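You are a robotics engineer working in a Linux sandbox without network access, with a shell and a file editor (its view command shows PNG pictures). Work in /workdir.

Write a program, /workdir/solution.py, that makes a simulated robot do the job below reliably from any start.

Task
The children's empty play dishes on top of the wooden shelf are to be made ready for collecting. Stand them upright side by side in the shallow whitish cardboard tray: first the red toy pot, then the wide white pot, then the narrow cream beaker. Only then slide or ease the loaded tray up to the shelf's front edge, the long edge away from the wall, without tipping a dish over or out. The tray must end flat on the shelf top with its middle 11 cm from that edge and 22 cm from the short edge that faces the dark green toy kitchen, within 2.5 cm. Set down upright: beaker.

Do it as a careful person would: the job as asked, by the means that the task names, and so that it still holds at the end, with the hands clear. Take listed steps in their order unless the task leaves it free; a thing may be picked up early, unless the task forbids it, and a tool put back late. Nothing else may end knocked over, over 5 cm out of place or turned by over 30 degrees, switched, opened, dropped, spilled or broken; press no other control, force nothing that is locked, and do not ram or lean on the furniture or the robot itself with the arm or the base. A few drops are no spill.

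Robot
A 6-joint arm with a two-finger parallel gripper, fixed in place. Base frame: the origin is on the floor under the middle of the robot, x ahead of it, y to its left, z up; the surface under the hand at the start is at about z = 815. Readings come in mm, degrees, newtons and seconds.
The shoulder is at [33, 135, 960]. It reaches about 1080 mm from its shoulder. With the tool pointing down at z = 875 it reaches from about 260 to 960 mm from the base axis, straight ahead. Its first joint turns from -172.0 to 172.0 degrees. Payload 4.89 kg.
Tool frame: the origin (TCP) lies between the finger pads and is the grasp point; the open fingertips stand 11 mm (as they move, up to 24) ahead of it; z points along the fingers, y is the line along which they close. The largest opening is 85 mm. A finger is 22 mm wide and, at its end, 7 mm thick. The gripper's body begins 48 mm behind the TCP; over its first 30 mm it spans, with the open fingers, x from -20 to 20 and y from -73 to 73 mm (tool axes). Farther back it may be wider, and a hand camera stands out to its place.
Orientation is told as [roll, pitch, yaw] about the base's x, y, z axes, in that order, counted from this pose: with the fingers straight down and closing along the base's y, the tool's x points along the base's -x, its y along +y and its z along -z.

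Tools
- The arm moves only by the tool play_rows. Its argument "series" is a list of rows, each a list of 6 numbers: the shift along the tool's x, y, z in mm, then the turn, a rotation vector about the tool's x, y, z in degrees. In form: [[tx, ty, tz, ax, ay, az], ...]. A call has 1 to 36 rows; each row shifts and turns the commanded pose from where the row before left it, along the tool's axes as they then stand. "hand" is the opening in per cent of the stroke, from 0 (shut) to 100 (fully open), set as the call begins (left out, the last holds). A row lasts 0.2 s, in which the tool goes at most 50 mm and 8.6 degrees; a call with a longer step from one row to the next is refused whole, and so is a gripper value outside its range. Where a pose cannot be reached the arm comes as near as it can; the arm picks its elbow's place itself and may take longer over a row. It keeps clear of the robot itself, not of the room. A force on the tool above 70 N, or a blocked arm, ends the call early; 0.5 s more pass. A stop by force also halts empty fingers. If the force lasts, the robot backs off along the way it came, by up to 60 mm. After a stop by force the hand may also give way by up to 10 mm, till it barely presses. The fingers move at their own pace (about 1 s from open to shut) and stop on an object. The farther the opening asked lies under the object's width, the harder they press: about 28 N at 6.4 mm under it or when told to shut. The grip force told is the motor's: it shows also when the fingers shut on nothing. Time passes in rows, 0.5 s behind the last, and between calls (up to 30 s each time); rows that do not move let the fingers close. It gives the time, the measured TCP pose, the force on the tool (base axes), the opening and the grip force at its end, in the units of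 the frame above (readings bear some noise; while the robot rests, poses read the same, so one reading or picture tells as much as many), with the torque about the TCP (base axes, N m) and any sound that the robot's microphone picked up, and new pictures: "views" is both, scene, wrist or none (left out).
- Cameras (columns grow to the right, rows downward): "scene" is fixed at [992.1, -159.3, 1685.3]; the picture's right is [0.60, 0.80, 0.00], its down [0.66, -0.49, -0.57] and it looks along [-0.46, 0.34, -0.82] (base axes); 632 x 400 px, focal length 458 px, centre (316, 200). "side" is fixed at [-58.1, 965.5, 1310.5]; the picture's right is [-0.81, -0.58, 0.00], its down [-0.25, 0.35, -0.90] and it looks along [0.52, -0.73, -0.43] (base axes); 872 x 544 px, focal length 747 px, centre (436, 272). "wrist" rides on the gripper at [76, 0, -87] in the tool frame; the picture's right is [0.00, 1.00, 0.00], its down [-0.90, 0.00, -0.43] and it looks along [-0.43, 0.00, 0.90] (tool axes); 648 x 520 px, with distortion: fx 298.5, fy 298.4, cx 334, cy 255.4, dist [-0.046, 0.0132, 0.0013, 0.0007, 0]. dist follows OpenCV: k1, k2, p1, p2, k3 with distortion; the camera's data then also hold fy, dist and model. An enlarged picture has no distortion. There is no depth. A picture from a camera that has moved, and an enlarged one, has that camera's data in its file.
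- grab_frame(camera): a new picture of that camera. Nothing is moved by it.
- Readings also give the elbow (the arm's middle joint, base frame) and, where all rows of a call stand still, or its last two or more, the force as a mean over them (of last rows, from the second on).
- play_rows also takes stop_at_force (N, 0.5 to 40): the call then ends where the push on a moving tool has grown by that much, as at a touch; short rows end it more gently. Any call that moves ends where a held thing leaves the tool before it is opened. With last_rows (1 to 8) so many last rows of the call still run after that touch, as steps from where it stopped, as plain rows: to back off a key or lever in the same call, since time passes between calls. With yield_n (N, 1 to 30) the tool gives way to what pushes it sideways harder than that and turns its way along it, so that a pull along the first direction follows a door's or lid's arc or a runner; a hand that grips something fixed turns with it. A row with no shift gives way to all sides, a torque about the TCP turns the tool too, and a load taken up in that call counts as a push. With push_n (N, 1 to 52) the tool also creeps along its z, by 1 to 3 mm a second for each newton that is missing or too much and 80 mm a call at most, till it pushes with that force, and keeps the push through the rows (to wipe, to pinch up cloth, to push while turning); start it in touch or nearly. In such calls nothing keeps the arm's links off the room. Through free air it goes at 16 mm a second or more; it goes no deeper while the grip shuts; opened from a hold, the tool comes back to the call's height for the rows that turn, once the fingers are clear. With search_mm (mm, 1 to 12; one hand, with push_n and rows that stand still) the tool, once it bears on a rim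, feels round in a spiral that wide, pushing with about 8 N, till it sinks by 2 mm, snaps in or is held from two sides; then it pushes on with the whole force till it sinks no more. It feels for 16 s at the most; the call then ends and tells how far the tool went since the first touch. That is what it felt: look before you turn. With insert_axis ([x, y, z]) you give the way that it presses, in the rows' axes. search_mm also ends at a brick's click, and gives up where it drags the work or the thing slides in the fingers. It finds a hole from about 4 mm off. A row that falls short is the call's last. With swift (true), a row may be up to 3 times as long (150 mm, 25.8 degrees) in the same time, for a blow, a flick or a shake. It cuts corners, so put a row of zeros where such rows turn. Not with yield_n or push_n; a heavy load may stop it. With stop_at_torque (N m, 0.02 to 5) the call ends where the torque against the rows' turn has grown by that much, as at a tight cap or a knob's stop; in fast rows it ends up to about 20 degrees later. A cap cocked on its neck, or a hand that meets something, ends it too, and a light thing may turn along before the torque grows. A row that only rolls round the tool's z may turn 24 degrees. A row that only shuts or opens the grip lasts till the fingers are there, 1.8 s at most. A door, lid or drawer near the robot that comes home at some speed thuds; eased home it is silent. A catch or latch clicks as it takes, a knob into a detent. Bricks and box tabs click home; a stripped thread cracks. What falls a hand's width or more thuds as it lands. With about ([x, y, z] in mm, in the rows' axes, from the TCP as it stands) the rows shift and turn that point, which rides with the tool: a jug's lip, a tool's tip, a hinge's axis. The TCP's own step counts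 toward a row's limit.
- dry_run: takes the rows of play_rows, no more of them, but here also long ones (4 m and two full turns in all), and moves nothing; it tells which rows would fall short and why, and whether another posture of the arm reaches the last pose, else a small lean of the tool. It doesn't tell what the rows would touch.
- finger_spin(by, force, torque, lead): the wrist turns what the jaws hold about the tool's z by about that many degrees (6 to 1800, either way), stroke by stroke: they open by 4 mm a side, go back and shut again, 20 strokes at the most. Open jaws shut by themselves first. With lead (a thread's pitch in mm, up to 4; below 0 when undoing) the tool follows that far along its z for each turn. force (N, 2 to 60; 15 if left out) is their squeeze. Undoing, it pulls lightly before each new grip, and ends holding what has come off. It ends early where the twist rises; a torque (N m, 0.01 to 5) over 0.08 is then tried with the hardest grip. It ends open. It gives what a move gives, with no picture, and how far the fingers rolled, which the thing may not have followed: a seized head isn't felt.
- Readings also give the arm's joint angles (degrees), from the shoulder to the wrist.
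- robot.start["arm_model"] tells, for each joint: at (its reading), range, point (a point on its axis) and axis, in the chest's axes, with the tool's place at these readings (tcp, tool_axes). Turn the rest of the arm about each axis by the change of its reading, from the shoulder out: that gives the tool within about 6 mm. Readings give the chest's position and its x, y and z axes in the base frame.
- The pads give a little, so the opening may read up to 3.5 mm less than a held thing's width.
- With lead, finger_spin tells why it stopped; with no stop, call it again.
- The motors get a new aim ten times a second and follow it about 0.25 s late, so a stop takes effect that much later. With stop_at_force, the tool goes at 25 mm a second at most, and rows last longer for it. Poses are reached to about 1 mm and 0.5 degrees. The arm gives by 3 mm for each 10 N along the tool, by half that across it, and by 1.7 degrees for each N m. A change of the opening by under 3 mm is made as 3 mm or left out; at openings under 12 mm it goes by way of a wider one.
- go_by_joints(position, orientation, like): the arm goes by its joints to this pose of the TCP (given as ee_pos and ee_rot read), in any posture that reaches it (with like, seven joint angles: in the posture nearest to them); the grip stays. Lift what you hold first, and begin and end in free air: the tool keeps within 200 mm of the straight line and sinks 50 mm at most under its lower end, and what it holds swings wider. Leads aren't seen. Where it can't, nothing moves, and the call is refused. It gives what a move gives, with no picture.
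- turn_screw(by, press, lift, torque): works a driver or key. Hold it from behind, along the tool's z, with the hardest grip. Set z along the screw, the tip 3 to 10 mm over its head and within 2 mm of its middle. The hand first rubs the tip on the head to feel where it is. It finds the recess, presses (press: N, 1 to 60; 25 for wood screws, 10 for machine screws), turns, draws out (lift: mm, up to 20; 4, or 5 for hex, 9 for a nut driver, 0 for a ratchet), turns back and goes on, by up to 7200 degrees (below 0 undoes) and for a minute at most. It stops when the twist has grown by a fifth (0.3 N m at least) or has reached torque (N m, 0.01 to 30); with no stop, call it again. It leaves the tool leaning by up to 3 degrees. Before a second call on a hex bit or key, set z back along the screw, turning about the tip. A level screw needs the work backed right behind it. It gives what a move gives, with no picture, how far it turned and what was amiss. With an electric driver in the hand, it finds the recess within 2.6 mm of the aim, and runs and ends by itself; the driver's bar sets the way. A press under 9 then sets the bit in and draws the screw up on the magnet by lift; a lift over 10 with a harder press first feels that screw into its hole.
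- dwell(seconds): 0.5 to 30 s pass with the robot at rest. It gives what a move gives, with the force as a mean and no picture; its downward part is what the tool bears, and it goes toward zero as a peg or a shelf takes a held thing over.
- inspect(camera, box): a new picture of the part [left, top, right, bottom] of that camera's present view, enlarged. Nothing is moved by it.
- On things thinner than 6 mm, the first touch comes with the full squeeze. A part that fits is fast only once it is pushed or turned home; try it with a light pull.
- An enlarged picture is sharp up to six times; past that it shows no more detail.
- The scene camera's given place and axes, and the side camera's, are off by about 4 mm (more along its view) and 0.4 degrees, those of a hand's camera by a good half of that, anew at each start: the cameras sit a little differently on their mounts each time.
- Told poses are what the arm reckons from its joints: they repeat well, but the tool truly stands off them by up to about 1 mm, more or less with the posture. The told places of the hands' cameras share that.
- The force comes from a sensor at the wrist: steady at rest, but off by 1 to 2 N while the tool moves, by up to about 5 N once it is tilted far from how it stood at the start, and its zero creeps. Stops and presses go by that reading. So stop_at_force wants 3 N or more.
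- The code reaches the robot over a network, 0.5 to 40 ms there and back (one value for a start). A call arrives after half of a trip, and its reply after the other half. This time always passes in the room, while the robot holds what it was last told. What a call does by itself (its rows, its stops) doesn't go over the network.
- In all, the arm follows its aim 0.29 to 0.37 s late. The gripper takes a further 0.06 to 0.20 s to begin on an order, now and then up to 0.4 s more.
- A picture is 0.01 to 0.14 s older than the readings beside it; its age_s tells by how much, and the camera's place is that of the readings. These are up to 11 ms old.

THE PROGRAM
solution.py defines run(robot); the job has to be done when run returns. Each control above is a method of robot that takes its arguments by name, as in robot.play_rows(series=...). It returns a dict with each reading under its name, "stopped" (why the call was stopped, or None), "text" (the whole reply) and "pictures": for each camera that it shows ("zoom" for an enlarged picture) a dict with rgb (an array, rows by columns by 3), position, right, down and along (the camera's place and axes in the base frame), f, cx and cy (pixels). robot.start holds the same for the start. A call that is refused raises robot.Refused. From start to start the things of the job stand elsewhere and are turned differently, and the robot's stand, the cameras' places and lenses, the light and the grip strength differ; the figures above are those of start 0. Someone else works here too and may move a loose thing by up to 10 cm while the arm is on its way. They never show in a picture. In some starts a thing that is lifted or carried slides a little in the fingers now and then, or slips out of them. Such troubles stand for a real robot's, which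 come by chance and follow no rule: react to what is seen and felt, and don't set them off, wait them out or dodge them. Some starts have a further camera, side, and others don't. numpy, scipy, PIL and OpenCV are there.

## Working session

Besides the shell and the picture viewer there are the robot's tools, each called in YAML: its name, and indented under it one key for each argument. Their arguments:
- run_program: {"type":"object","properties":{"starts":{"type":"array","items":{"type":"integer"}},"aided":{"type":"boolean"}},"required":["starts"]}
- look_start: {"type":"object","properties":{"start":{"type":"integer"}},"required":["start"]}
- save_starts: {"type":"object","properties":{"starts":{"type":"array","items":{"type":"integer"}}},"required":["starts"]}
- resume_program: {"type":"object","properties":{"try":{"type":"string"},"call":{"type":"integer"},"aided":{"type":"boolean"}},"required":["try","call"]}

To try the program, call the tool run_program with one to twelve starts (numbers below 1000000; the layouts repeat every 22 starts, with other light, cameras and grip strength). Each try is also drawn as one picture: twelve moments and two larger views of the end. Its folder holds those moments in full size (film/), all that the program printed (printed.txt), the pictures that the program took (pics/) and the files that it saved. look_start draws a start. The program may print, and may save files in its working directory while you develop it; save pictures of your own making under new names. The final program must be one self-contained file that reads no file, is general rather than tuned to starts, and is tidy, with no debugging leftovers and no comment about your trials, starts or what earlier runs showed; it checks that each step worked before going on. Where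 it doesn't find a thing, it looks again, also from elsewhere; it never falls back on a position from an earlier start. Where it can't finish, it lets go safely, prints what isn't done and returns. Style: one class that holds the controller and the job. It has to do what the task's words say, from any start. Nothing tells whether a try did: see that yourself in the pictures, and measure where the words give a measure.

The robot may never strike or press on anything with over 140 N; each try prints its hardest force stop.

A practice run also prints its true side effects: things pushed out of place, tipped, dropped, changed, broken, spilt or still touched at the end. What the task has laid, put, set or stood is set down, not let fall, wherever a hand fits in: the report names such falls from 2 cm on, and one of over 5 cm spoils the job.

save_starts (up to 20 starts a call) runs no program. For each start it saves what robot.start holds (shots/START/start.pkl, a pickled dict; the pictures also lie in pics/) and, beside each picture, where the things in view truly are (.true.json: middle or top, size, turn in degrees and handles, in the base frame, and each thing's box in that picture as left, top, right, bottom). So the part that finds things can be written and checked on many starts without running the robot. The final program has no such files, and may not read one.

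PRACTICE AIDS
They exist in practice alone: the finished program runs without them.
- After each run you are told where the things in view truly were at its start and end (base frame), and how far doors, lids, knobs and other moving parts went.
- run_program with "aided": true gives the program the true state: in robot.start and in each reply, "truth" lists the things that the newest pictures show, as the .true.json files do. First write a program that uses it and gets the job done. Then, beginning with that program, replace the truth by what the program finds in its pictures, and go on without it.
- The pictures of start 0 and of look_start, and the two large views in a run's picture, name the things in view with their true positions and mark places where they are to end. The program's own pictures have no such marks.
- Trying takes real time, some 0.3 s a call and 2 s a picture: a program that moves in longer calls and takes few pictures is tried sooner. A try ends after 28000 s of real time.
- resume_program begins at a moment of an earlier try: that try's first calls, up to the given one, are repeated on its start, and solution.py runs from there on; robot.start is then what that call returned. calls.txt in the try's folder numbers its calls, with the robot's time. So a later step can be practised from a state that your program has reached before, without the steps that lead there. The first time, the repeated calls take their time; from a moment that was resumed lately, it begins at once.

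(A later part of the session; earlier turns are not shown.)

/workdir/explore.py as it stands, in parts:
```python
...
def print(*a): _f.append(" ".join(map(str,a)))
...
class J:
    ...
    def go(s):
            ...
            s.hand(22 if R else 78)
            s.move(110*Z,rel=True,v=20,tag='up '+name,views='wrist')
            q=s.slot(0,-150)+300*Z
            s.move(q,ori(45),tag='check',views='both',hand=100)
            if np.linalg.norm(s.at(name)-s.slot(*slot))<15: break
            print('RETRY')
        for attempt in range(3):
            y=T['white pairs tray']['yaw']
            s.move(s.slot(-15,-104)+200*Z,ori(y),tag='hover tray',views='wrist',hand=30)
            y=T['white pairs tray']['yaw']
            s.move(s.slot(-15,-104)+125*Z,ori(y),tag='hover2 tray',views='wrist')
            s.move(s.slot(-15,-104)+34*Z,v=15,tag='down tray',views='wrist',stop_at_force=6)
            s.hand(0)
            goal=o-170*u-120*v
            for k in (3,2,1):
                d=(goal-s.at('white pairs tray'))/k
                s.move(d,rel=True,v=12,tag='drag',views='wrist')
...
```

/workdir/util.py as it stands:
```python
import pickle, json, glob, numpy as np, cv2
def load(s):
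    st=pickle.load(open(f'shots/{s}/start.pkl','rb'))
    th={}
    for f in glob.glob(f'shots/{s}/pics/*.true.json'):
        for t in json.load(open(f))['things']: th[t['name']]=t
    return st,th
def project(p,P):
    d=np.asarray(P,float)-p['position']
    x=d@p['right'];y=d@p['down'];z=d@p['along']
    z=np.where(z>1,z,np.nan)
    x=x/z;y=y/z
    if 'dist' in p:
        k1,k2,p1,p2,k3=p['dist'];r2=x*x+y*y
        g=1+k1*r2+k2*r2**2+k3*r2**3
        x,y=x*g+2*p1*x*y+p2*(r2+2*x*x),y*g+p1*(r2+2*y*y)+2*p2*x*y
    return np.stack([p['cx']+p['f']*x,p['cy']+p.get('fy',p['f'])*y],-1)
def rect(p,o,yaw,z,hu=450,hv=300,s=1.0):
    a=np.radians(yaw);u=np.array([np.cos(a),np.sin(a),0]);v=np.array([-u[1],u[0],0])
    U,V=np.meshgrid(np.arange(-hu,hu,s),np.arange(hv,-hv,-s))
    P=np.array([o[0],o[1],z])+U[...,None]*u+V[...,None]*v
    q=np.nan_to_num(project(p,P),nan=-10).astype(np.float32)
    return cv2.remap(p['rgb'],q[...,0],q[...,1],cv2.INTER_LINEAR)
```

View /tmp/a.png

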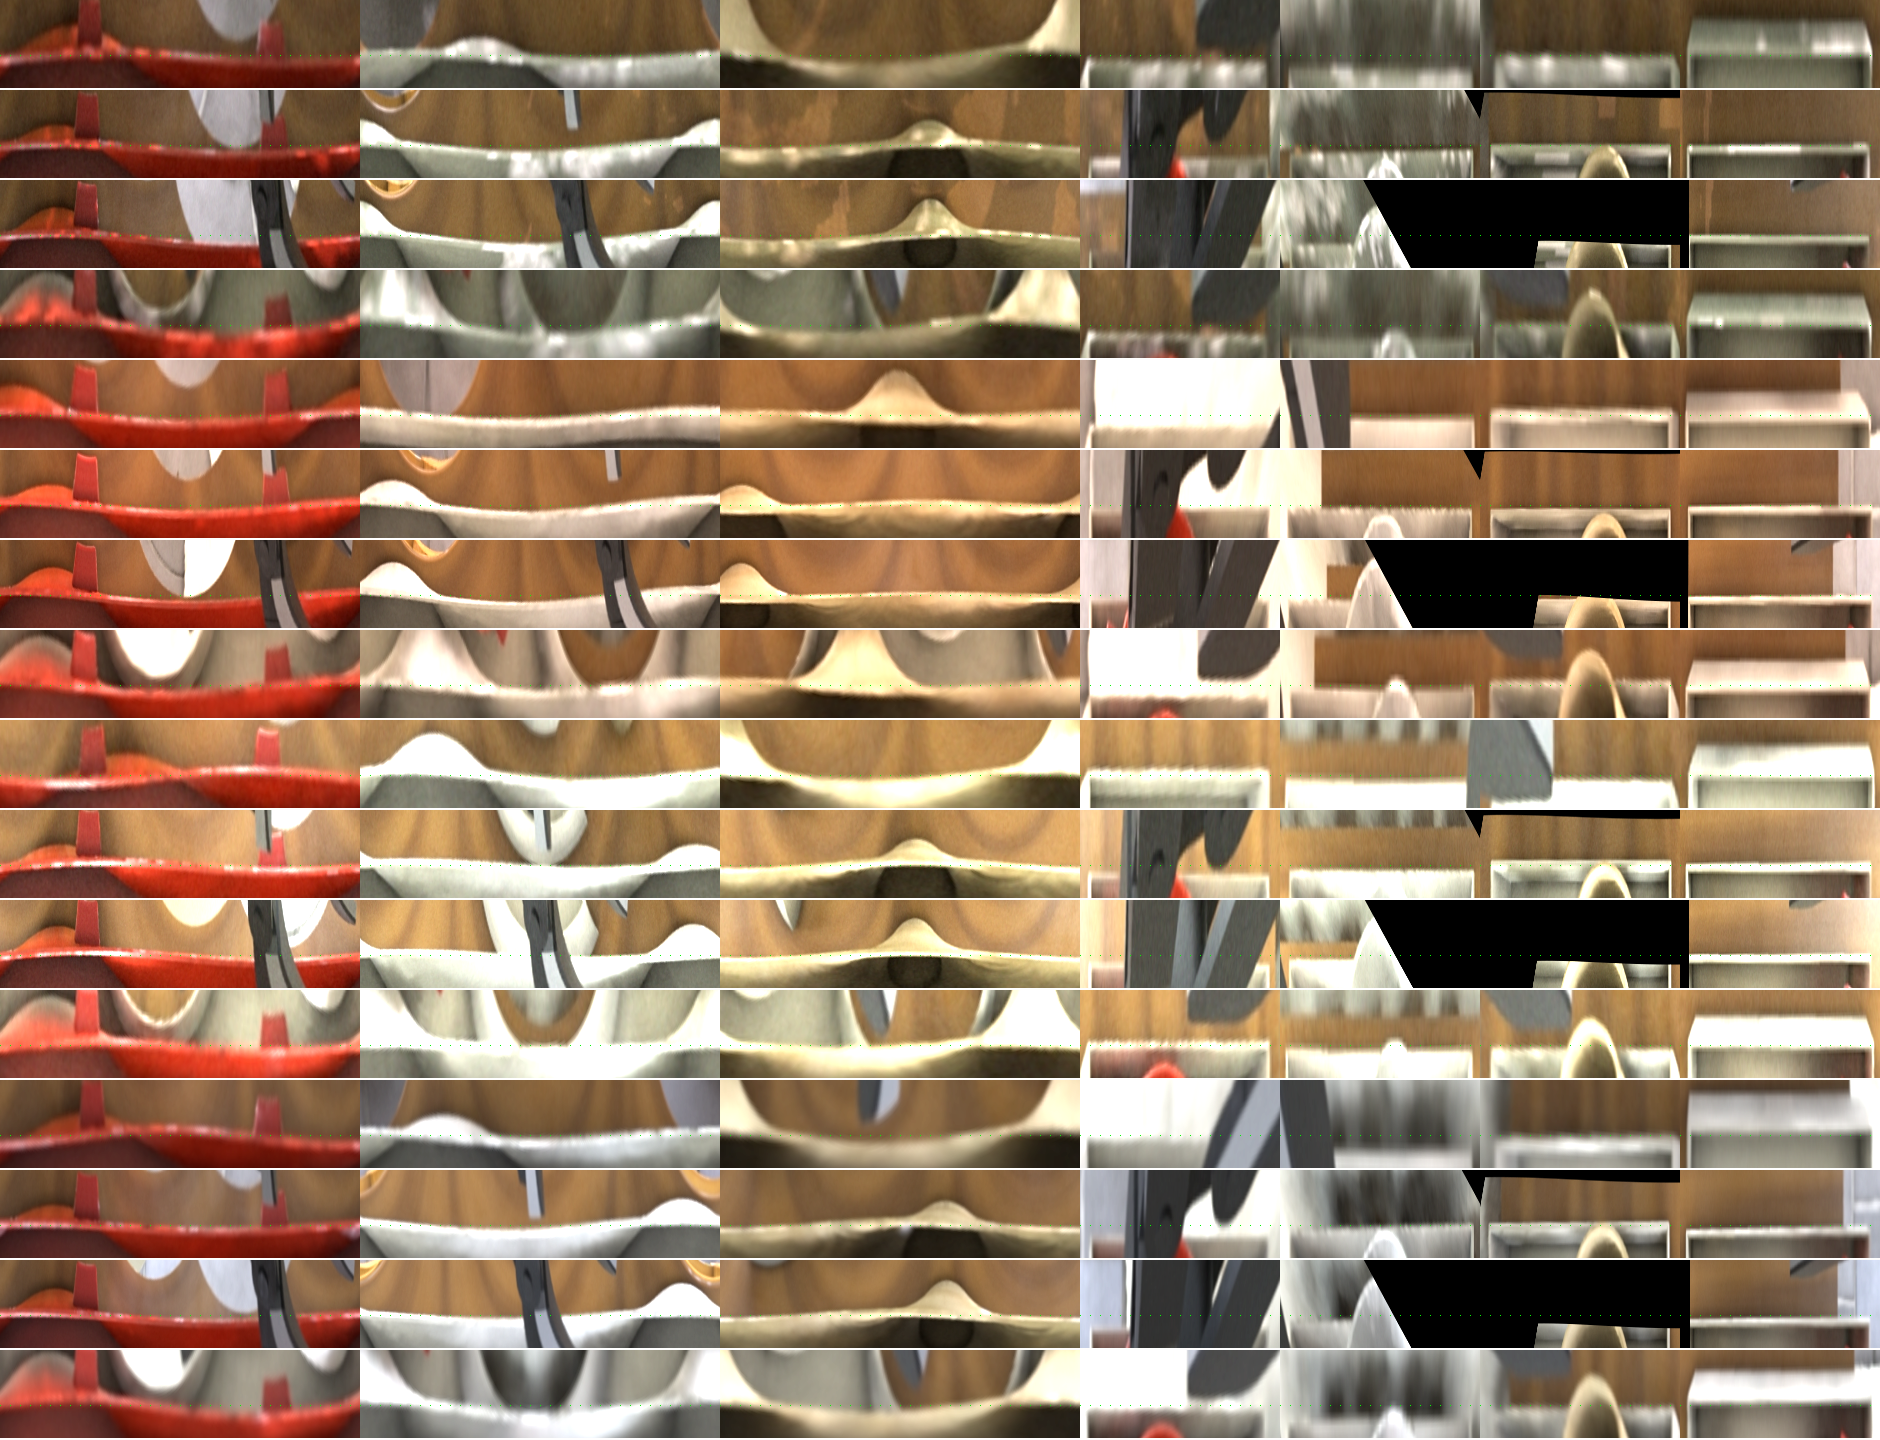

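```bash
cd /workdir; mkdir -p src; cat > src/vision.py <<'E'
"""Load three play dishes into the cardboard tray, then slide the tray to the shelf's front edge.

Lengths are in mm and angles in degrees. A pose is a 4 x 4 matrix in the base frame; the origin
of a dish or of the tray is the middle of its underside. Things are found by fitting their
outlines to the hand camera's pictures, and are looked at again before and after every step.
"""
from types import SimpleNamespace as Record

import cv2
import numpy as np
from scipy.spatial.transform import Rotation

UP = np.array([0.0, 0.0, 1.0])
POINTING_DOWN = np.diag([-1.0, 1.0, -1.0, 1.0])

# Colours as (log red/green, log green/blue) under neutral light.
COLOURS = {"wood": (0.29, 0.47), "red": (0.62, 0.19), "cream": (0.14, 0.37), "pale": (0.02, 0.13)}

SHELF = Record(half=np.array([390.0, 230.0]), top=815.0)
TRAY = Record(half=np.array([146.0, 106.0]), height=32.0, wall=3.0, floor=4.0)
GOAL = np.array([220.0, 110.0]) - SHELF.half
RED = Record(name="red toy pot", colour="red", rim=46.3, foot=41.0, height=50.0, wall=3.0, floor=(36.0, 4.0), handles=66.0)
WHITE = Record(name="white pot", colour="pale", rim=46.7, foot=43.0, height=70.0, wall=3.5, floor=(38.0, 4.0), handles=0.0)
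BEAKER = Record(name="cream beaker", colour="cream", rim=30.0, foot=22.0, height=85.0, wall=3.0, floor=(19.0, 4.0), handles=0.0)


# ---------------------------------------------------------------- geometry

def unit(vectors):
    return vectors / (np.linalg.norm(vectors, axis=-1, keepdims=True) + 1e-9)


def wrap(angle, period=360.0):
    return (angle + period / 2) % period - period / 2


def pose(x=0.0, y=0.0, z=0.0, roll=0.0, pitch=0.0, yaw=0.0):
    """Poses from shifts and from turns about x, y, z in that order; arguments broadcast."""
    values = np.stack(np.broadcast_arrays(x, y, z, roll, pitch, yaw), -1).astype(float)
    flat = values.reshape(-1, 6)
    poses = np.tile(np.eye(4), (len(flat), 1, 1))
    poses[:, :3, :3] = Rotation.from_euler("xyz", flat[:, 3:], degrees=True).as_matrix()
    poses[:, :3, 3] = flat[:, :3]
    return poses.reshape(values.shape[:-1] + (4, 4))


def place(poses, points):
    """Points given in the frames of the poses, in the outer frame."""
    return points @ np.swapaxes(poses[..., :3, :3], -1, -2) + poses[..., None, :3, 3]


def heading(poses):
    return np.degrees(np.arctan2(poses[..., 1, 0], poses[..., 0, 0]))


def tilt(poses):
    return np.degrees(np.arccos(np.clip(poses[..., 2, 2], -1, 1)))


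def ring(count):
    angles = np.arange(count) * 2 * np.pi / count
    return np.stack([np.cos(angles), np.sin(angles), np.zeros(count)], -1)


def grid(*axes):
    return np.stack(np.meshgrid(*axes, indexing="ij"), -1).reshape(-1, len(axes))


def climb(merit, start, spread, rounds=9, count=160):
    """Maximise merit(rows of parameters) near start by the cross-entropy method."""
    random = np.random.default_rng(0)
    best = middle = np.array(start, float)
    cover = np.diag(np.square(spread, dtype=float))
    for _ in range(rounds):
        rows = np.vstack([best, middle, random.multivariate_normal(middle, cover, count)])
        merits = merit(rows)
        elite = rows[np.argsort(-merits)[:count // 8]]
        best, offsets = elite[0], elite - middle
        cover = 0.15 * cover + 0.85 * offsets.T @ offsets / len(elite)
        middle = elite.mean(0)
    return best, merits.max()


# ---------------------------------------------------------------- pictures

def prepare(picture):
    """A picture freed of distortion, with its camera, its colour classes and an edge cache."""
    lens = np.array([[picture["f"], 0, picture["cx"]],
                     [0, picture.get("fy", picture["f"]), picture["cy"]], [0, 0, 1]], float)
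    rgb = np.ascontiguousarray(picture["rgb"], np.uint8)
    if picture.get("dist") is not None:
        rgb = cv2.undistort(rgb, lens, np.array(picture["dist"], float))
    logs = np.log(cv2.GaussianBlur(rgb.astype(np.float32), (0, 0), 0.7) + 4)
    chroma = logs[..., :2] - logs[..., 1:]
    cast = np.zeros(2, np.float32)
    for width in (0.2, 0.12, 0.08):
        offsets = (chroma[::3, ::3] - np.float32(COLOURS["wood"])).reshape(-1, 2)
        wood = np.abs(offsets - cast).max(1) < width
        if wood.mean() > 0.03:
            cast = np.median(offsets[wood], 0)
    balanced = np.minimum(chroma - cast, np.float32([COLOURS["red"][0], 0.55]))
    likeness = {name: 1 / (1e-5 + np.square(balanced - np.float32(colour)).sum(-1) ** 2)
                for name, colour in COLOURS.items()}
    total = sum(likeness.values())
    return Record(eye=np.array(picture["position"], float), lens=lens, rgb=rgb, edges={},
                  axes=np.array([picture["right"], picture["down"], picture["along"]], float).T,
                  channels=np.dstack([logs.mean(-1), 2 * chroma]),
                  colours={name: share / total for name, share in likeness.items()},
                  free=np.ones(rgb.shape[:2], np.float32))


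def pixels(view, points):
    local = (points - view.eye) @ view.axes
    found = local[..., :2] / np.maximum(local[..., 2:], 1.0) * np.diag(view.lens)[:2]
    return found + view.lens[:2, 2]


def sample(image, where):
    where = np.clip(where, -9, 9999).astype(np.float32)
    values = cv2.remap(image, where.reshape(-1, where.shape[-2], 2), None, cv2.INTER_LINEAR)
    return values.reshape(where.shape[:-1] + image.shape[2:])


def cover_up(view, corners):
    """Mark the part of the picture behind a convex body as hidden."""
    hull = cv2.convexHull(np.clip(pixels(view, corners), -5000, 5000).astype(np.int32))
    cv2.fillConvexPoly(view.free, hull, 0.0)


def edge_field(view, blur):
    """Edge strength (0 to 1) times the cosine and sine of twice the gradient's angle."""
    if blur not in view.edges:
        smooth = cv2.GaussianBlur(view.channels, (0, 0), blur)
        dx, dy = (cv2.Sobel(smooth, -1, *order, scale=blur / 8) for order in ((1, 0), (0, 1)))
        xx, xy, yy = (dx * dx).sum(-1), (dx * dy).sum(-1), (dy * dy).sum(-1)
        strength = np.sqrt(xx + yy) + 1e-6
        view.edges[blur] = np.dstack([xx - yy, 2 * xy]) / (strength * (strength + 0.05))[..., None]
    return view.edges[blur]


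def agreement(view, outline, colour, blur):
    """How well each of a batch of outlines lies on the picture's edges and on its own colour."""
    rays = outline.points - view.eye
    planes = np.cross(rays, outline.steps)
    inward = np.sign((planes * (outline.middle - view.eye)[:, None]).sum(-1, keepdims=True))
    normals = unit(planes @ view.axes[:, :2]) * inward
    weights = outline.weights * np.linalg.norm(planes, axis=-1) / np.square(rays).sum(-1)
    where = pixels(view, outline.points)
    shown = weights * sample(view.free, where)
    field = sample(edge_field(view, blur), where)
    edge = field[..., 0] * (normals[..., 0] ** 2 - normals[..., 1] ** 2)
    edge += field[..., 1] * 2 * normals[..., 0] * normals[..., 1]
    own, reach = view.colours[colour], normals * (1.0 + 1.5 * blur)
    border = outline.outer * (sample(own, where + reach) - sample(own, where - reach))
    counted = 0.7 * shown.sum(1) + 0.3 * weights.sum(1) + 1e-9
    edge, border = (shown * edge).sum(1) / counted, (shown * border).sum(1) / counted
    fill = filled(view, outline.inside, colour)
    return Record(score=edge + 0.3 * border + 0.4 * (fill - 1), edge=edge, fill=fill, border=border,
                  shown=shown.sum(1) / (weights.sum(1) + 1e-9))


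def filled(view, points, colour):
    """The share of each row of points that shows the colour."""
    where = pixels(view, points)
    shown = sample(view.free, where)
    return (shown * sample(view.colours[colour], where)).sum(-1) / (shown.sum(-1) + 0.5)


# ---------------------------------------------------------------- outlines

def dish_inside(dish, poses):
    levels = [(0.8 * dish.rim, dish.height), (0.4 * dish.rim, dish.height), (0.8 * dish.foot, 4.0)]
    return place(poses, np.vstack([ring(7) * radius + z * UP for radius, z in levels]))


def dish_outline(dish, poses, eye):
    """The visible edges of a tapered open pot: rim, foot, floor and the two sides."""
    local = np.einsum("nji,nj->ni", poses[:, :3, :3], eye - poses[:, :3, 3])
    aside, above = np.hypot(local[:, :1], local[:, 1:2]), local[:, 2:]
    facing = poses @ pose(yaw=np.degrees(np.arctan2(local[:, 1], local[:, 0])))
    limit = (dish.foot + (dish.rim - dish.foot) * above / dish.height) / (aside + 1e-6)
    parts = []

    def circle(count, radius, z, weight, outer):
        radii = np.broadcast_to(radius, (len(poses), count))[..., None]
        steps = np.cross(UP, ring(count)) * radii * 2 * np.pi / count
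        parts.append((ring(count) * radii + z * UP, steps, weight, outer))

    near, open_to_view = ring(40)[:, 0] > limit, above > dish.height
    circle(40, dish.rim - dish.wall * (near & open_to_view), dish.height,
           near | open_to_view, near ^ open_to_view)
    near = ring(24)[:, 0] > limit
    circle(24, dish.foot, 0.0, near | (above < 0), near ^ (above < 0))
    radius, z = dish.floor
    share = (dish.height - z) / np.maximum(above - z, 1e-6)
    through = np.hypot((1 - share) * radius * ring(24)[:, 0] + share * aside,
                       (1 - share) * radius * ring(24)[:, 1]) < dish.rim - 1.5 * dish.wall
    circle(24, radius, z, 0.5 * (through & open_to_view), np.zeros_like(through))
    cosine, shares = np.clip(limit, -1, 1), (np.arange(6)[:, None] + 0.5) / 6
    for side in (-1, 1):
        out = np.stack([cosine, side * np.sqrt(1 - cosine ** 2), 0 * cosine], -1)
        line = out * (dish.rim - dish.foot) + dish.height * UP
        shown = np.repeat(np.abs(limit) < 1, 6, 1)
        parts.append((out * dish.foot + shares * line, np.repeat(line / 6, 6, 1), shown, shown))
    points, steps, weights, outer = (np.concatenate(part, 1) for part in zip(*parts))
    return Record(points=place(facing, points), weights=weights, outer=outer,
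                  steps=steps @ np.swapaxes(facing[:, :3, :3], 1, 2),
                  middle=place(poses, UP[None] * dish.height / 2)[:, 0],
                  inside=dish_inside(dish, poses))


def rectangle(half, count):
    """Points round a rectangle, with the outward normal and the step along the side at each."""
    normals = np.repeat(np.round(ring(4)), count, 0)
    along = np.cross(UP, normals) * np.append(half, 0)
    shares = np.tile((np.arange(count) + 0.5) * 2 / count - 1, 4)[:, None]
    return normals * np.append(half, 0) + shares * along, normals, along * 2 / count


def box_inside(half, z, poses):
    points = grid(np.linspace(-0.92, 0.92, 7) * half[0], np.linspace(-0.9, 0.9, 5) * half[1], [z])
    return place(poses, points)


def tray_outline(poses, eye):
    """The tray's silhouette, and the inner lip of each wall whose outer face shows."""
    points, normals, steps = rectangle(TRAY.half, 16)
    local = np.einsum("nji,nj->ni", poses[:, :3, :3], eye - poses[:, :3, 3])
    near = ((local[:, None] - points) * normals).sum(-1) > 0
    lips = points + TRAY.height * UP - TRAY.wall * normals * near[..., None]
    feet = np.broadcast_to(points, lips.shape)
    return Record(points=place(poses, np.concatenate([lips, feet], 1)),
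                  steps=np.vstack([steps, steps]) @ np.swapaxes(poses[:, :3, :3], 1, 2),
                  weights=np.hstack([np.ones_like(near), near]), outer=np.hstack([~near, near]),
                  middle=poses[:, :3, 3] + UP * TRAY.height / 2,
                  inside=box_inside(TRAY.half, TRAY.height, poses))


def shelf_outline(poses):
    points, _, steps = rectangle(SHELF.half, 40)
    return Record(points=place(poses, points), weights=1.0, outer=1.0, middle=poses[:, :3, 3],
                  steps=steps @ np.swapaxes(poses[:, :3, :3], 1, 2),
                  inside=box_inside(SHELF.half, 0.0, poses))


# ---------------------------------------------------------------- the hand

def fingertip(opening):
    """How far the fingertips stand ahead of the TCP."""
    return np.sqrt(57.5 ** 2 - (opening / 2 - 5.7) ** 2) - 33.0


def hand_parts(opening):
    """The gripper as convex bodies, each given by its corners in the tool frame."""
    pad, tip = opening / 2, fingertip(opening)
    profiles = [(12, [(pad - 1, tip + 1), (pad + 9, tip + 1), (pad - 1, tip - 38), (pad + 15, tip - 38)]),
                (15, [(pad, tip - 38), (pad + 15, tip - 33), (pad + 33, tip - 47), (pad + 5, tip - 58)]),
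                (20, [(pad, tip - 46), (pad + 14, tip - 46), (6, -76), (22, -76)]),
                (15, [(pad + 18, tip - 51), (pad + 33, tip - 47), (48, -80), (72, -66)])]
    parts = [np.array([(x, side * y, z) for x in (-width, width) for y, z in profile])
             for side in (-1, 1) for width, profile in profiles]
    return parts + [grid([-30, 30], [-30, 30], [-62, -80])]
E
cat > dset.py <<'E'
import pickle, glob, sys, numpy as np, cv2
sys.path.insert(0,'src')
import vision as V
from vision import *
NAMES={'toy pot':RED,'white oil pot':WHITE,'white beaker':BEAKER}
def tool(x): return pose(*x['ee_pos'],*x['ee_rot'])@POINTING_DOWN
def mkview(x,cam='wrist'):
    v=prepare(x['pictures'][cam])
    if cam=='wrist':
        for c in hand_parts(x['gripper_width']): cover_up(v,place(tool(x),c))
    return v
def tpose(t):
    if 'top' in t: return pose(*t['top'],yaw=t['yaw'])
    return pose(*t['centre'][:2],t['centre'][2]-t['size'][2]/2,yaw=t['yaw'])
def logs(pat='runs/00[45]_start*'):
    for d in sorted(glob.glob(pat)): yield d,pickle.load(open(d+'/log.pkl','rb'))
def draw(im,v,o,col=(0,255,0),s=1):
    q=pixels(v,o.points[0]); w=np.broadcast_to(o.weights,o.points.shape[:2])[0]
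    for a,b in zip(q,w):
        if b>0 and np.abs(a).max()<5000: cv2.circle(im,tuple(int(k*s) for k in a),1,col,-1)
E
cat > t1.py <<'E'
from dset import *
L=pickle.load(open('runs/004_start5/log.pkl','rb'))
ims=[]
for i in (2,4,8,11,17,23,31,37,41):
    x=L[i]; v=mkview(x); im=v.rgb.copy(); im[v.free<.5]=im[v.free<.5]//2+np.uint8([0,0,90])
    for n,d in NAMES.items(): draw(im,v,dish_outline(d,tpose(x['alltruth'][n])[None],v.eye))
    draw(im,v,tray_outline(tpose(x['alltruth']['white pairs tray'])[None],v.eye),(255,0,255))
    draw(im,v,shelf_outline(tpose(x['alltruth']['pine shelf top'])[None]),(0,255,255))
    ims.append(im)
cv2.imwrite('/tmp/a.png',np.vstack([np.hstack(ims[i:i+3]) for i in (0,3,6)])[...,::-1])
for d in ('004_start5','004_start6','005_start17'):
  L=pickle.load(open('runs/'+d+'/log.pkl','rb'))
  out=[]
  for x in L:
    if 'wrist' in (x.get('pictures') or {}):
        l=np.log(x['pictures']['wrist']['rgb'].astype(float)+4); c=(l[...,:2]-l[...,1:]).reshape(-1,2); m=np.abs(c-(.3,.47)).max(1)<.17
        out.append([*np.median(c[m],0),m.mean()])
  print(np.round(np.percentile(out,[0,10,50,90,100],axis=0).T,2))
E
python3 t1.py
```

```text
[[0.27 0.28 0.29 0.3  0.32]
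 [0.41 0.44 0.47 0.49 0.49]
 [0.01 0.18 0.26 0.58 0.68]]
[[0.21 0.39 0.4  0.41 0.42]
 [0.32 0.48 0.52 0.53 0.54]
 [0.05 0.18 0.33 0.56 0.61]]
[[0.25 0.26 0.27 0.28 0.29]
 [0.43 0.45 0.47 0.49 0.49]
 [0.   0.23 0.37 0.49 0.57]]
```

View /tmp/a.png

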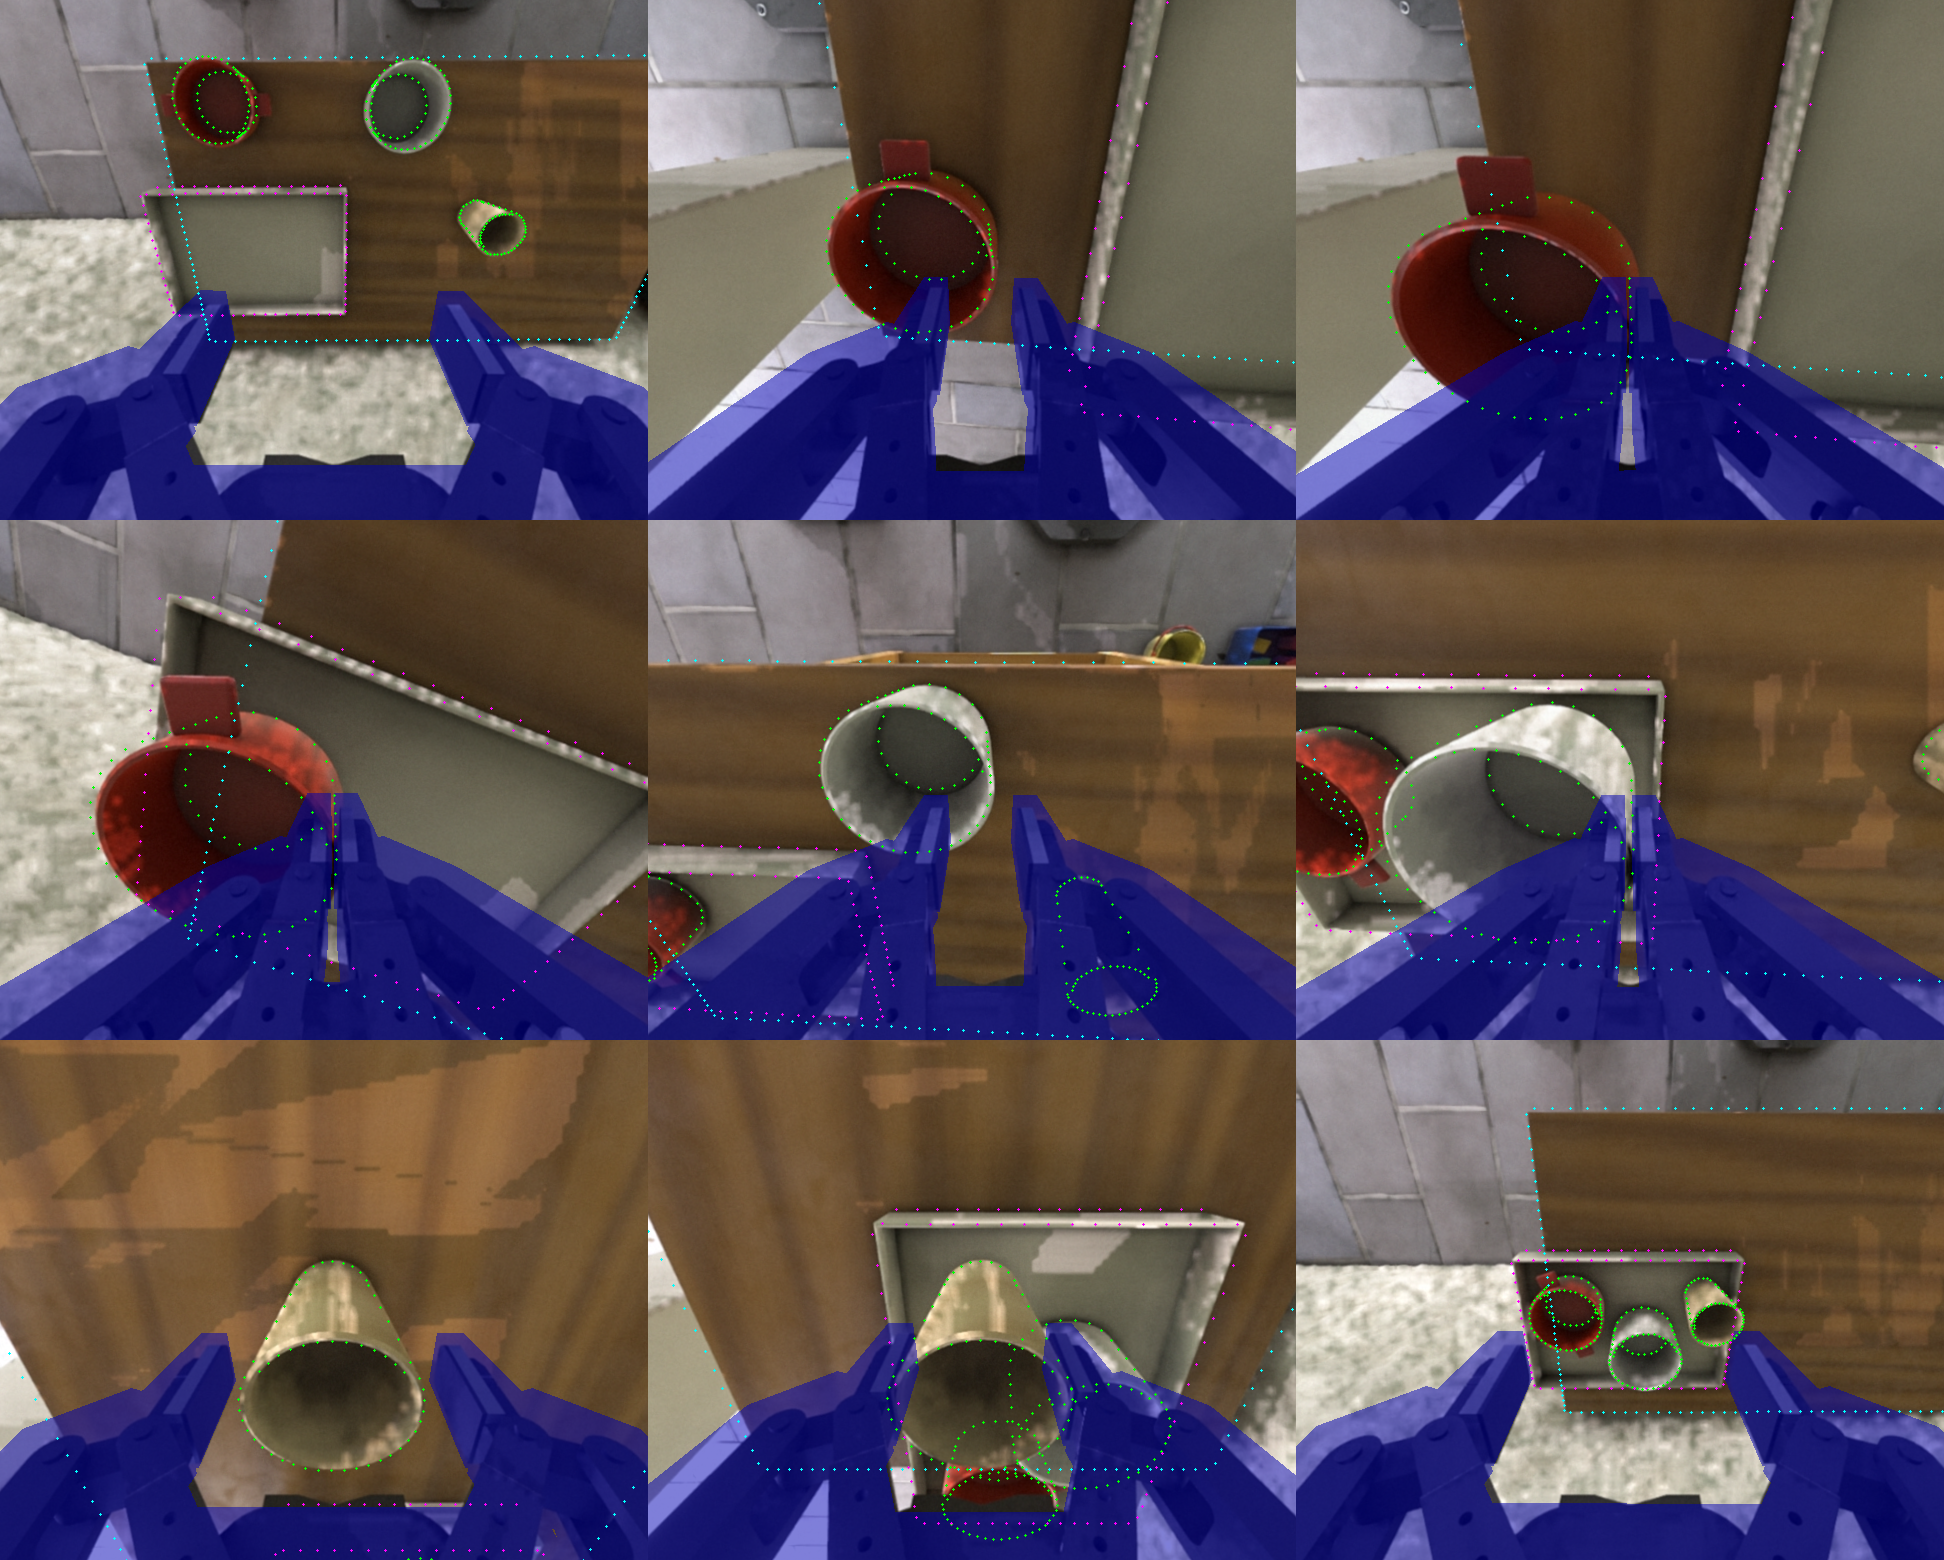

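```bash
cd /workdir; cat > shape.py <<'E'
from dset import *
import copy
np.set_printoptions(suppress=True,precision=2,linewidth=200)
data={n:[] for n in list(NAMES)+['white pairs tray','pine shelf top']}
for d,L in logs():
    for x in L:
        tag=x['tag']
        for n in NAMES:
            if tag in('hover '+n,'hover2 '+n,'down '+n):
                data[n].append([mkview(x),tpose(x['alltruth'][n])])
        if tag in ('hover tray','up toy pot'): data['white pairs tray'].append([mkview(x),tpose(x['alltruth']['white pairs tray'])])
        if tag=='survey': data['pine shelf top'].append([mkview(x),tpose(x['alltruth']['pine shelf top'])])
    for k in data:
        for v,_ in data[k]:
            if hasattr(v,'channels'):
                edge_field(v,1.2); v.colours={c:v.colours[c] for c in [{'toy pot':'red','white oil pot':'pale','white beaker':'cream','white pairs tray':'pale','pine shelf top':'wood'}[k]]}; del v.channels, v.rgb
def scan(views,ol,col,obj,params,yaw=0):
    for it in range(3):
        for e in views:
            v,P=e
            b,_=climb(lambda r:agreement(v,ol(P@pose(r[:,0],r[:,1],yaw=r[:,2]),v.eye),col,1.2).score,[0,0,0],[1.5,1.5,yaw+1e-3],5,80); e[1]=P@pose(b[0],b[1],yaw=b[2])
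        for name,idx,rng in params:
            base=copy.deepcopy(getattr(obj,name)); res=[]; ds=np.linspace(-rng,rng,17)
            def setv(dv):
                if idx is None: setattr(obj,name,base+dv)
                else: a=np.array(base,float); a[idx]+=dv; setattr(obj,name,a)
            for dv in ds:
                setv(dv); res.append(np.mean([agreement(v,ol(P[None],v.eye),col,1.2).score[0] for v,P in views]))
            setv(ds[np.argmax(res)])
        print(obj,round(max(res),3))
for n,dish in NAMES.items():
    scan(data[n],lambda P,e:dish_outline(dish,P,e),dish.colour,dish,[('rim',None,1.6),('wall',None,1.6),('foot',None,4),('floor',0,4),('floor',1,4)])
scan(data['white pairs tray'],tray_outline,'pale',TRAY,[('half',0,2),('half',1,2),('wall',None,2),('height',None,2)],.3)
scan(data['pine shelf top'],lambda P,e:shelf_outline(P),'wood',SHELF,[('half',0,6),('half',1,6)],.3)
E
time python3 shape.py
```

```text
namespace(name='red toy pot', colour='red', rim=np.float64(46.5), foot=np.float64(42.0), height=50.0, wall=np.float64(3.2), floor=array([40.,  8.]), handles=66.0) 0.642
namespace(name='red toy pot', colour='red', rim=np.float64(46.7), foot=np.float64(42.5), height=50.0, wall=np.float64(3.4000000000000004), floor=array([42. ,  8.5]), handles=66.0) 0.69
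namespace(name='red toy pot', colour='red', rim=np.float64(46.900000000000006), foot=np.float64(43.0), height=50.0, wall=np.float64(3.8000000000000003), floor=array([42.,  9.]), handles=66.0) 0.712
namespace(name='white pot', colour='pale', rim=np.float64(47.300000000000004), foot=np.float64(43.0), height=70.0, wall=np.float64(4.1), floor=array([42.,  8.]), handles=0.0) 0.868
namespace(name='white pot', colour='pale', rim=np.float64(47.7), foot=np.float64(43.5), height=70.0, wall=np.float64(4.3), floor=array([42. ,  8.5]), handles=0.0) 0.89
namespace(name='white pot', colour='pale', rim=np.float64(47.900000000000006), foot=np.float64(43.5), height=70.0, wall=np.float64(4.3), floor=array([41.5,  9. ]), handles=0.0) 0.906
namespace(name='cream beaker', colour='cream', rim=np.float64(30.2), foot=np.float64(23.0), height=85.0, wall=np.float64(3.6), floor=array([21.5,  4.5]), handles=0.0) 0.773
namespace(name='cream beaker', colour='cream', rim=np.float64(30.4), foot=np.float64(23.0), height=85.0, wall=np.float64(3.8), floor=array([21.5,  4.5]), handles=0.0) 0.803
namespace(name='cream beaker', colour='cream', rim=np.float64(30.599999999999998), foot=np.float64(23.0), height=85.0, wall=np.float64(4.0), floor=array([21. ,  5.5]), handles=0.0) 0.813
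namespace(half=array([145.75, 106.  ]), height=np.float64(31.75), wall=np.float64(3.25), floor=4.0) 0.819
namespace(half=array([145.75, 106.  ]), height=np.float64(31.75), wall=np.float64(3.25), floor=4.0) 0.822
namespace(half=array([145.75, 106.  ]), height=np.float64(31.75), wall=np.float64(3.25), floor=4.0) 0.822
namespace(half=array([389.25, 229.25]), top=815.0) 0.728
namespace(half=array([388.5, 228.5]), top=815.0) 0.74
namespace(half=array([388.5, 228.5]), top=815.0) 0.747
real	1m10.503s
user	1m7.921s
sys	0m3.059s
```

```bash
cd /workdir; python3 - <<'E'
s=open('src/vision.py').read()
a=s.index('SHELF = Record'); b=s.index('# ---------------------------------------------------------------- geometry')
s=s[:a]+'''SHELF = Record(half=np.array([388.0, 229.0]), top=815.0)
TRAY = Record(half=np.array([146.0, 106.0]), height=32.0, wall=3.2, floor=4.0)
GOAL = np.array([220.0, 110.0]) - SHELF.half
RED = Record(name="red toy pot", colour="red", rim=47.0, foot=43.0, height=50.0, wall=3.8, floor=(42.0, 9.0), handles=66.0)
WHITE = Record(name="white pot", colour="pale", rim=47.7, foot=43.5, height=70.0, wall=4.2, floor=(41.5, 9.0), handles=0.0)
BEAKER = Record(name="cream beaker", colour="cream", rim=30.5, foot=23.0, height=85.0, wall=3.9, floor=(21.0, 5.0), handles=0.0)


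'''+s[b:]
a=s.index('    cast = np.zeros(2'); b=s.index('    balanced =')
s=s[:a]+s[b:]
s=s.replace('def prepare(picture):','def prepare(picture, cast=(0.0, 0.0)):').replace('chroma - cast,','chroma - np.float32(cast),').replace('lens=lens, rgb=rgb, edges={},','lens=lens, rgb=rgb, chroma=chroma, edges={},')
s+='''

# ---------------------------------------------------------------- finding things

def blur_for(view, z, size):
    """The blur in pixels that spans about this size at height z under the camera."""
    return float(np.clip(np.round(view.lens[0, 0] * size / (view.eye[2] - z)), 1, 6))


def distinct(poses, merits, count, apart):
    """The best few poses that lie apart from each other."""
    chosen = []
    while len(chosen) < count and np.isfinite(merits).any():
        chosen.append(poses[np.argmax(merits)])
        near = np.linalg.norm(poses[:, :3, 3] - chosen[-1][:3, 3], axis=1) < apart
        merits = np.where(near, -np.inf, merits)
    return chosen


def level_fit(merit, start, spread):
    """Shift and turn a pose on its level plane till merit(poses) is greatest."""
    def moved(rows):
        return start @ pose(rows[..., 0], rows[..., 1], yaw=rows[..., 2])
    best, value = climb(lambda rows: merit(moved(rows)), [0, 0, 0], spread, 8, 120)
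    return moved(best), value


def rough_shelf(views):
    """The shelf top as the rectangle that is wood within and something else without."""
    fringe = rectangle(SHELF.half + 25, 10)[0]
    within = np.vstack([rectangle(SHELF.half - 20, 10)[0], box_inside(SHELF.half, 0.0, np.eye(4))])

    def merit(poses):
        total = 0.0
        for view in views:
            wood = view.colours["wood"] + view.colours["cream"]
            for points, sign in ((within, 1), (fringe, -1)):
                where = pixels(view, place(poses, points))
                total += sign * (sample(view.free, where) * (2 * sample(wood, where) - 1)).mean(-1)
        return total / len(views)

    rows = grid(np.arange(-200, 1000, 40), np.arange(-900, 900, 40), np.arange(0, 180, 10))
    poses = pose(rows[:, 0], rows[:, 1], SHELF.top, yaw=rows[:, 2])
    return level_fit(merit, poses[np.argmax(merit(poses))], [25, 25, 6])


def exact_shelf(views, shelf):
    for blur, spread in ((4.0, [12, 12, 1.5]), (1.0, [3, 3, 0.4])):
        shelf, score = level_fit(lambda poses: np.mean(
            [agreement(view, shelf_outline(poses), "wood", blur).score for view in views], 0),
            shelf, spread)
    return shelf, score


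def colour_cast(picture, shelf):
    view = prepare(picture)
    where = pixels(view, place(shelf, grid(np.linspace(-330, 330, 40), np.linspace(-180, 100, 20), [0])))
    return np.median(sample(view.chroma, where)[sample(view.free, where) > 0.9], 0) - COLOURS["wood"]


def tray_fit(view, poses, size):
    blur = blur_for(view, SHELF.top, size)
    return agreement(view, tray_outline(poses, view.eye), "pale", blur)


def refine_tray(view, tray):
    for size, spread in ((3.0, [5, 5, 2]), (0.8, [2, 2, 0.6])):
        tray, _ = level_fit(lambda poses: tray_fit(view, poses, size).score, tray, spread)
    return tray, tray_fit(view, tray[None], 0.8)


def search_tray(view, shelf):
    reach = SHELF.half - 70
    rows = grid(np.arange(-reach[0], reach[0], 8), np.arange(-reach[1], reach[1], 8), np.arange(-90, 90, 6))
    poses = shelf @ pose(rows[:, 0], rows[:, 1], yaw=rows[:, 2])
    where = pixels(view, box_inside(TRAY.half, TRAY.height, poses))
    wood = sample(view.colours["wood"] * view.free, where).mean(1)
    pale = sample(view.colours["pale"] * view.free, where).mean(1)
    poses = poses[np.argsort(3 * wood - pale)[:2500]]
    starts = distinct(poses, tray_fit(view, poses, 5.0).score, 3, 15)
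    return max((refine_tray(view, start) for start in starts), key=lambda found: found[1].score)


def dish_fit(view, dish, poses, size):
    blur = blur_for(view, poses[0, 2, 3] + dish.height / 2, size)
    return agreement(view, dish_outline(dish, poses, view.eye), dish.colour, blur)


def in_tray(tray, poses, margin=0.0):
    local = (np.linalg.inv(tray) @ poses)[..., :2, 3]
    return (np.abs(local) < TRAY.half - margin).all(-1)


def standing(poses, tray):
    """The poses set upright on whatever lies under them."""
    z = SHELF.top + TRAY.floor * (0 if tray is None else in_tray(tray, poses))
    return pose(poses[..., 0, 3], poses[..., 1, 3], z, yaw=heading(poses))


def refine_standing(view, dish, start, tray):
    start = standing(start, tray)
    for size, spread in ((2.0, [3, 3, 0]), (0.6, [1.2, 1.2, 0])):
        start, _ = level_fit(lambda poses: dish_fit(view, dish, poses, size).score, start, spread)
    return start, dish_fit(view, dish, start[None], 0.6)


def refine_free(views, dish, start, shift=3.0, turn=4.0):
    """Fit place, height and tilt of a dish, starting from a guess."""
    to_rim = pose(z=dish.height)

    def moved(rows):
        return start @ to_rim @ pose(*np.moveaxis(rows, -1, 0)) @ np.linalg.inv(to_rim)

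    for size, scale in ((2.0, 1.0), (0.6, 0.4)):
        best, score = climb(lambda rows: np.mean(
            [dish_fit(view, dish, moved(rows), size).score for view in views], 0),
            np.zeros(5), scale * np.array([shift, shift, shift, turn, turn]), 10, 200)
        start = moved(best)
    return start, score


def search_standing(view, dish, shelf, tray):
    rows = grid(*(np.arange(-half, half, 5) for half in SHELF.half + [60, 0]))
    poses = standing(shelf @ pose(rows[:, 0], rows[:, 1]), tray)
    poses = poses[np.argsort(-filled(view, dish_inside(dish, poses), dish.colour))[:3500]]
    starts = distinct(poses, dish_fit(view, dish, poses, 3.0).score, 3, 10)
    return max((refine_standing(view, dish, start, tray) for start in starts),
               key=lambda found: found[1].score)


def handle_outline(dish, poses):
    points, normals, steps = rectangle(np.array([dish.handles, 11.0]), 30)
    keep = np.abs(points[:, 0]) > dish.rim + 2
    level = (dish.height - HZ) * UP
    inside = grid([-62, -57, -52, 52, 57, 62], [-6, 0, 6], [0]) + level
    return Record(points=place(poses, points[keep] + level), weights=1.0, outer=1.0,
                  steps=steps[keep] @ np.swapaxes(poses[:, :3, :3], 1, 2),
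                  middle=place(poses, level[None])[:, 0], inside=place(poses, inside))


def turn_to_handles(view, dish, start):
    """The pose turned about its own axis so that x runs through the handles, and how well."""
    poses = start @ pose(yaw=np.arange(-90.0, 90.0))
    blur = blur_for(view, start[2, 3] + dish.height, 1.5)
    scores = agreement(view, handle_outline(dish, poses), dish.colour, blur).score
    return poses[np.argmax(scores)], scores.max()
HZ=4
'''
open('src/vision.py','w').write(s)
s=open('dset.py').read()
s=s.replace("def mkview(x,cam='wrist'):\n    v=prepare(x['pictures'][cam])","def mkview(x,cam='wrist',cast=(0,0)):\n    v=prepare(x['pictures'][cam],cast)")
open('dset.py','w').write(s)
E
cat > t2.py <<'E'
from dset import *
from util import load
import time
np.set_printoptions(suppress=True,precision=1,linewidth=200)
E=[]
for s in range(40):
    st,th=load(s); T=tpose(th['pine shelf top']); row=[]
    for cams in (['scene'],['scene','wrist'],['scene','wrist','side']):
        P,m=rough_shelf([mkview(st,c) for c in cams]); e=np.linalg.inv(T)@P
        row+=[e[0,3],e[1,3],wrap(heading(e),180),m*10]
    E.append(row)
E=np.array(E); print('rough max',np.abs(E).max(0),'min',E.min(0))
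E=[]
for d,L in logs():
    T=tpose(L[0]['alltruth']['pine shelf top'])
    P,m=rough_shelf([mkview(L[0],c) for c in ('scene','wrist')])
    cast=colour_cast(L[1]['pictures']['wrist'],P)
    P,m=exact_shelf([mkview(x,cast=cast) for x in L[1:3]],P); e=np.linalg.inv(T)@P
    E.append([e[0,3],e[1,3],wrap(heading(e),180),m*10,*cast*100])
E=np.array(E); print('exact',E.max(0),E.min(0),E.mean(0))
E
time python3 t2.py
cat > t3.py <<'E'
from dset import *
import time
from multiprocessing import Pool
cv2.setNumThreads(1)
def work(d):
    L=pickle.load(open(d+'/log.pkl','rb')); out=[]
    S=tpose(L[0]['alltruth']['pine shelf top']); cast=colour_cast(L[1]['pictures']['wrist'],S)
    for i,x in enumerate(L):
        if i==0 or 'wrist' not in (x.get('pictures') or {}): continue
        tag=x['tag']; k=tag.split(' ')[0]
        if k in('lift','set','drag') or (k=='carry' and L[i+1]['tag'].startswith('carry')): continue
        v=mkview(x,cast=cast); T=x['alltruth']; TT=tpose(T['white pairs tray'])
        held=tag.split(' ',1)[1] if k=='carry' else None
        if held: 
            D=NAMES[held]; cover_up(v,place(tpose(T[held]),np.vstack([ring(16)*(D.rim+2)+UP*D.height,ring(16)*(D.foot+2)])))
        t=time.time(); P,f=search_tray(v,S); e=np.linalg.inv(TT)@P
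        out.append((d,i,tag,'tray',e[0,3],e[1,3],wrap(heading(e),180),f.score[0],f.edge[0],f.fill[0],f.shown[0],tray_fit(v,TT[None],.8).shown[0],time.time()-t,0,0,0,0,0))
        for n,D in NAMES.items():
            if n==held: continue
            t=time.time(); TP=tpose(T[n]); P,f=search_standing(v,D,S,TT); dt=time.time()-t
            F,fs=refine_free([v],D,P) if f.score[0]>.3 else (P,0)
            hy=hs=0
            if D.handles: H,hs=turn_to_handles(v,D,P); hy=wrap(heading(H)-T[n]['yaw'],180)
            out.append((d,i,tag,n,*(P-TP)[:2,3],hy,f.score[0],f.edge[0],f.fill[0],f.shown[0],dish_fit(v,D,TP[None],.6).shown[0],dt,hs,tilt(F),(F-TP)[2,3],fs,0))
    return out
if __name__=='__main__':
    with Pool(2) as p: R=sum(p.map(work,sorted(glob.glob(sys.argv[1]))),[])
    pickle.dump(R,open('/tmp/R.pkl','wb'))
E
export OMP_NUM_THREADS=1 OPENBLAS_NUM_THREADS=1; time python3 t3.py 'runs/004_start[1456]'
cat > t3r.py <<'E'
import pickle,numpy as np,sys
np.set_printoptions(suppress=True,precision=2,linewidth=200)
R=pickle.load(open('/tmp/R.pkl','rb'))
for n in ('tray','toy pot','white oil pot','white beaker'):
    r=[x for x in R if x[3]==n]; A=np.array([x[4:] for x in r],float); err=np.hypot(A[:,0],A[:,1]); good=err<8
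    vis=A[:,7]>.6
    pc=lambda a,q=(0,5,50,95,100): np.percentile(a,q) if len(a) else None
    print(n,len(r),'vis',vis.sum(),'missed',(vis&~good).sum(),'time',A[:,8].mean().round(2))
    g=good&vis
    print('  err',pc(err[g]),'yaw',pc(A[g,2]),'\n  score',pc(A[g,3]),'edge',pc(A[g,4]),'fill',pc(A[g,5]),'\n  false score',pc(A[~good,3],(50,90,99,100)),'hs',pc(A[g,9]),'tilt',pc(A[g,10]),'dz',pc(A[g,11]))
    for i in list(np.where(vis&~good)[0][:4])+list(np.where(~good)[0][np.argsort(-A[~good,3])[:3]])+list(np.where(g)[0][np.argsort(A[g,3])[:3]]): print('     ',r[i][0][5:],r[i][1:3],A[i,:8])
E
python3 t3r.py
```

```text
rough max [475.7 149.8  87.3  14.5 263.9  41.7  35.2  12.4 313.2 150.5  88.4  12.1] min [-475.7 -149.8  -87.3    8.6 -263.9  -41.7  -35.2    6.2 -313.2 -150.5  -88.4    6.4]
exact [29.9  3.2  0.3  8.2 11.3  4.2] [-264.4  -53.1  -34.4   -0.8   -5.7   -9.1] [-11.1  -3.1  -1.7   7.    0.4  -4.2]
real	2m28.261s
user	1m45.731s
sys	0m19.141s
multiprocessing.pool.RemoteTraceback: 
"""
Traceback (most recent call last):
  File "/workdir/t3.py", line 16, in work
    t=time.time(); P,f=search_tray(v,S); e=np.linalg.inv(TT)@P
                       ~~~~~~~~~~~^^^^^
  File "/workdir/src/vision.py", line 333, in search_tray
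    wood = sample(view.colours["wood"] * view.free, where).mean(1)
           ~~~~~~^^^^^^^^^^^^^^^^^^^^^^^^^^^^^^^^^^^^^^^^^
  File "/workdir/src/vision.py", line 114, in sample
    values = cv2.remap(image, where.reshape(-1, where.shape[-2], 2), None, cv2.INTER_LINEAR)
cv2.error: OpenCV(4.12.0) /io/opencv/modules/imgproc/src/imgwarp.cpp:1713: error: (-215:Assertion failed) dst.cols < SHRT_MAX && dst.rows < SHRT_MAX && src.cols < SHRT_MAX && src.rows < SHRT_MAX in function 'remap'

"""

The above exception was the direct cause of the following exception:

Traceback (most recent call last):
  File "/workdir/t3.py", line 27, in <module>
    with Pool(2) as p: R=sum(p.map(work,sorted(glob.glob(sys.argv[1]))),[])
                             ~~~~~^^^^^^^^^^^^^^^^^^^^^^^^^^^^^^^^^^^^^
cv2.error: OpenCV(4.12.0) /io/opencv/modules/imgproc/src/imgwarp.cpp:1713: error: (-215:Assertion failed) dst.cols < SHRT_MAX && dst.rows < SHRT_MAX && src.cols < SHRT_MAX && src.rows < SHRT_MAX in function 'remap'


real	0m3.184s
user	0m2.941s
sys	0m1.514s
Traceback (most recent call last):
  File "/workdir/t3r.py", line 3, in <module>
    R=pickle.load(open('/tmp/R.pkl','rb'))
                  ~~~~^^^^^^^^^^^^^^^^^^^
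FileNotFoundError: [Errno 2] No such file or directory: '/tmp/R.pkl'
```

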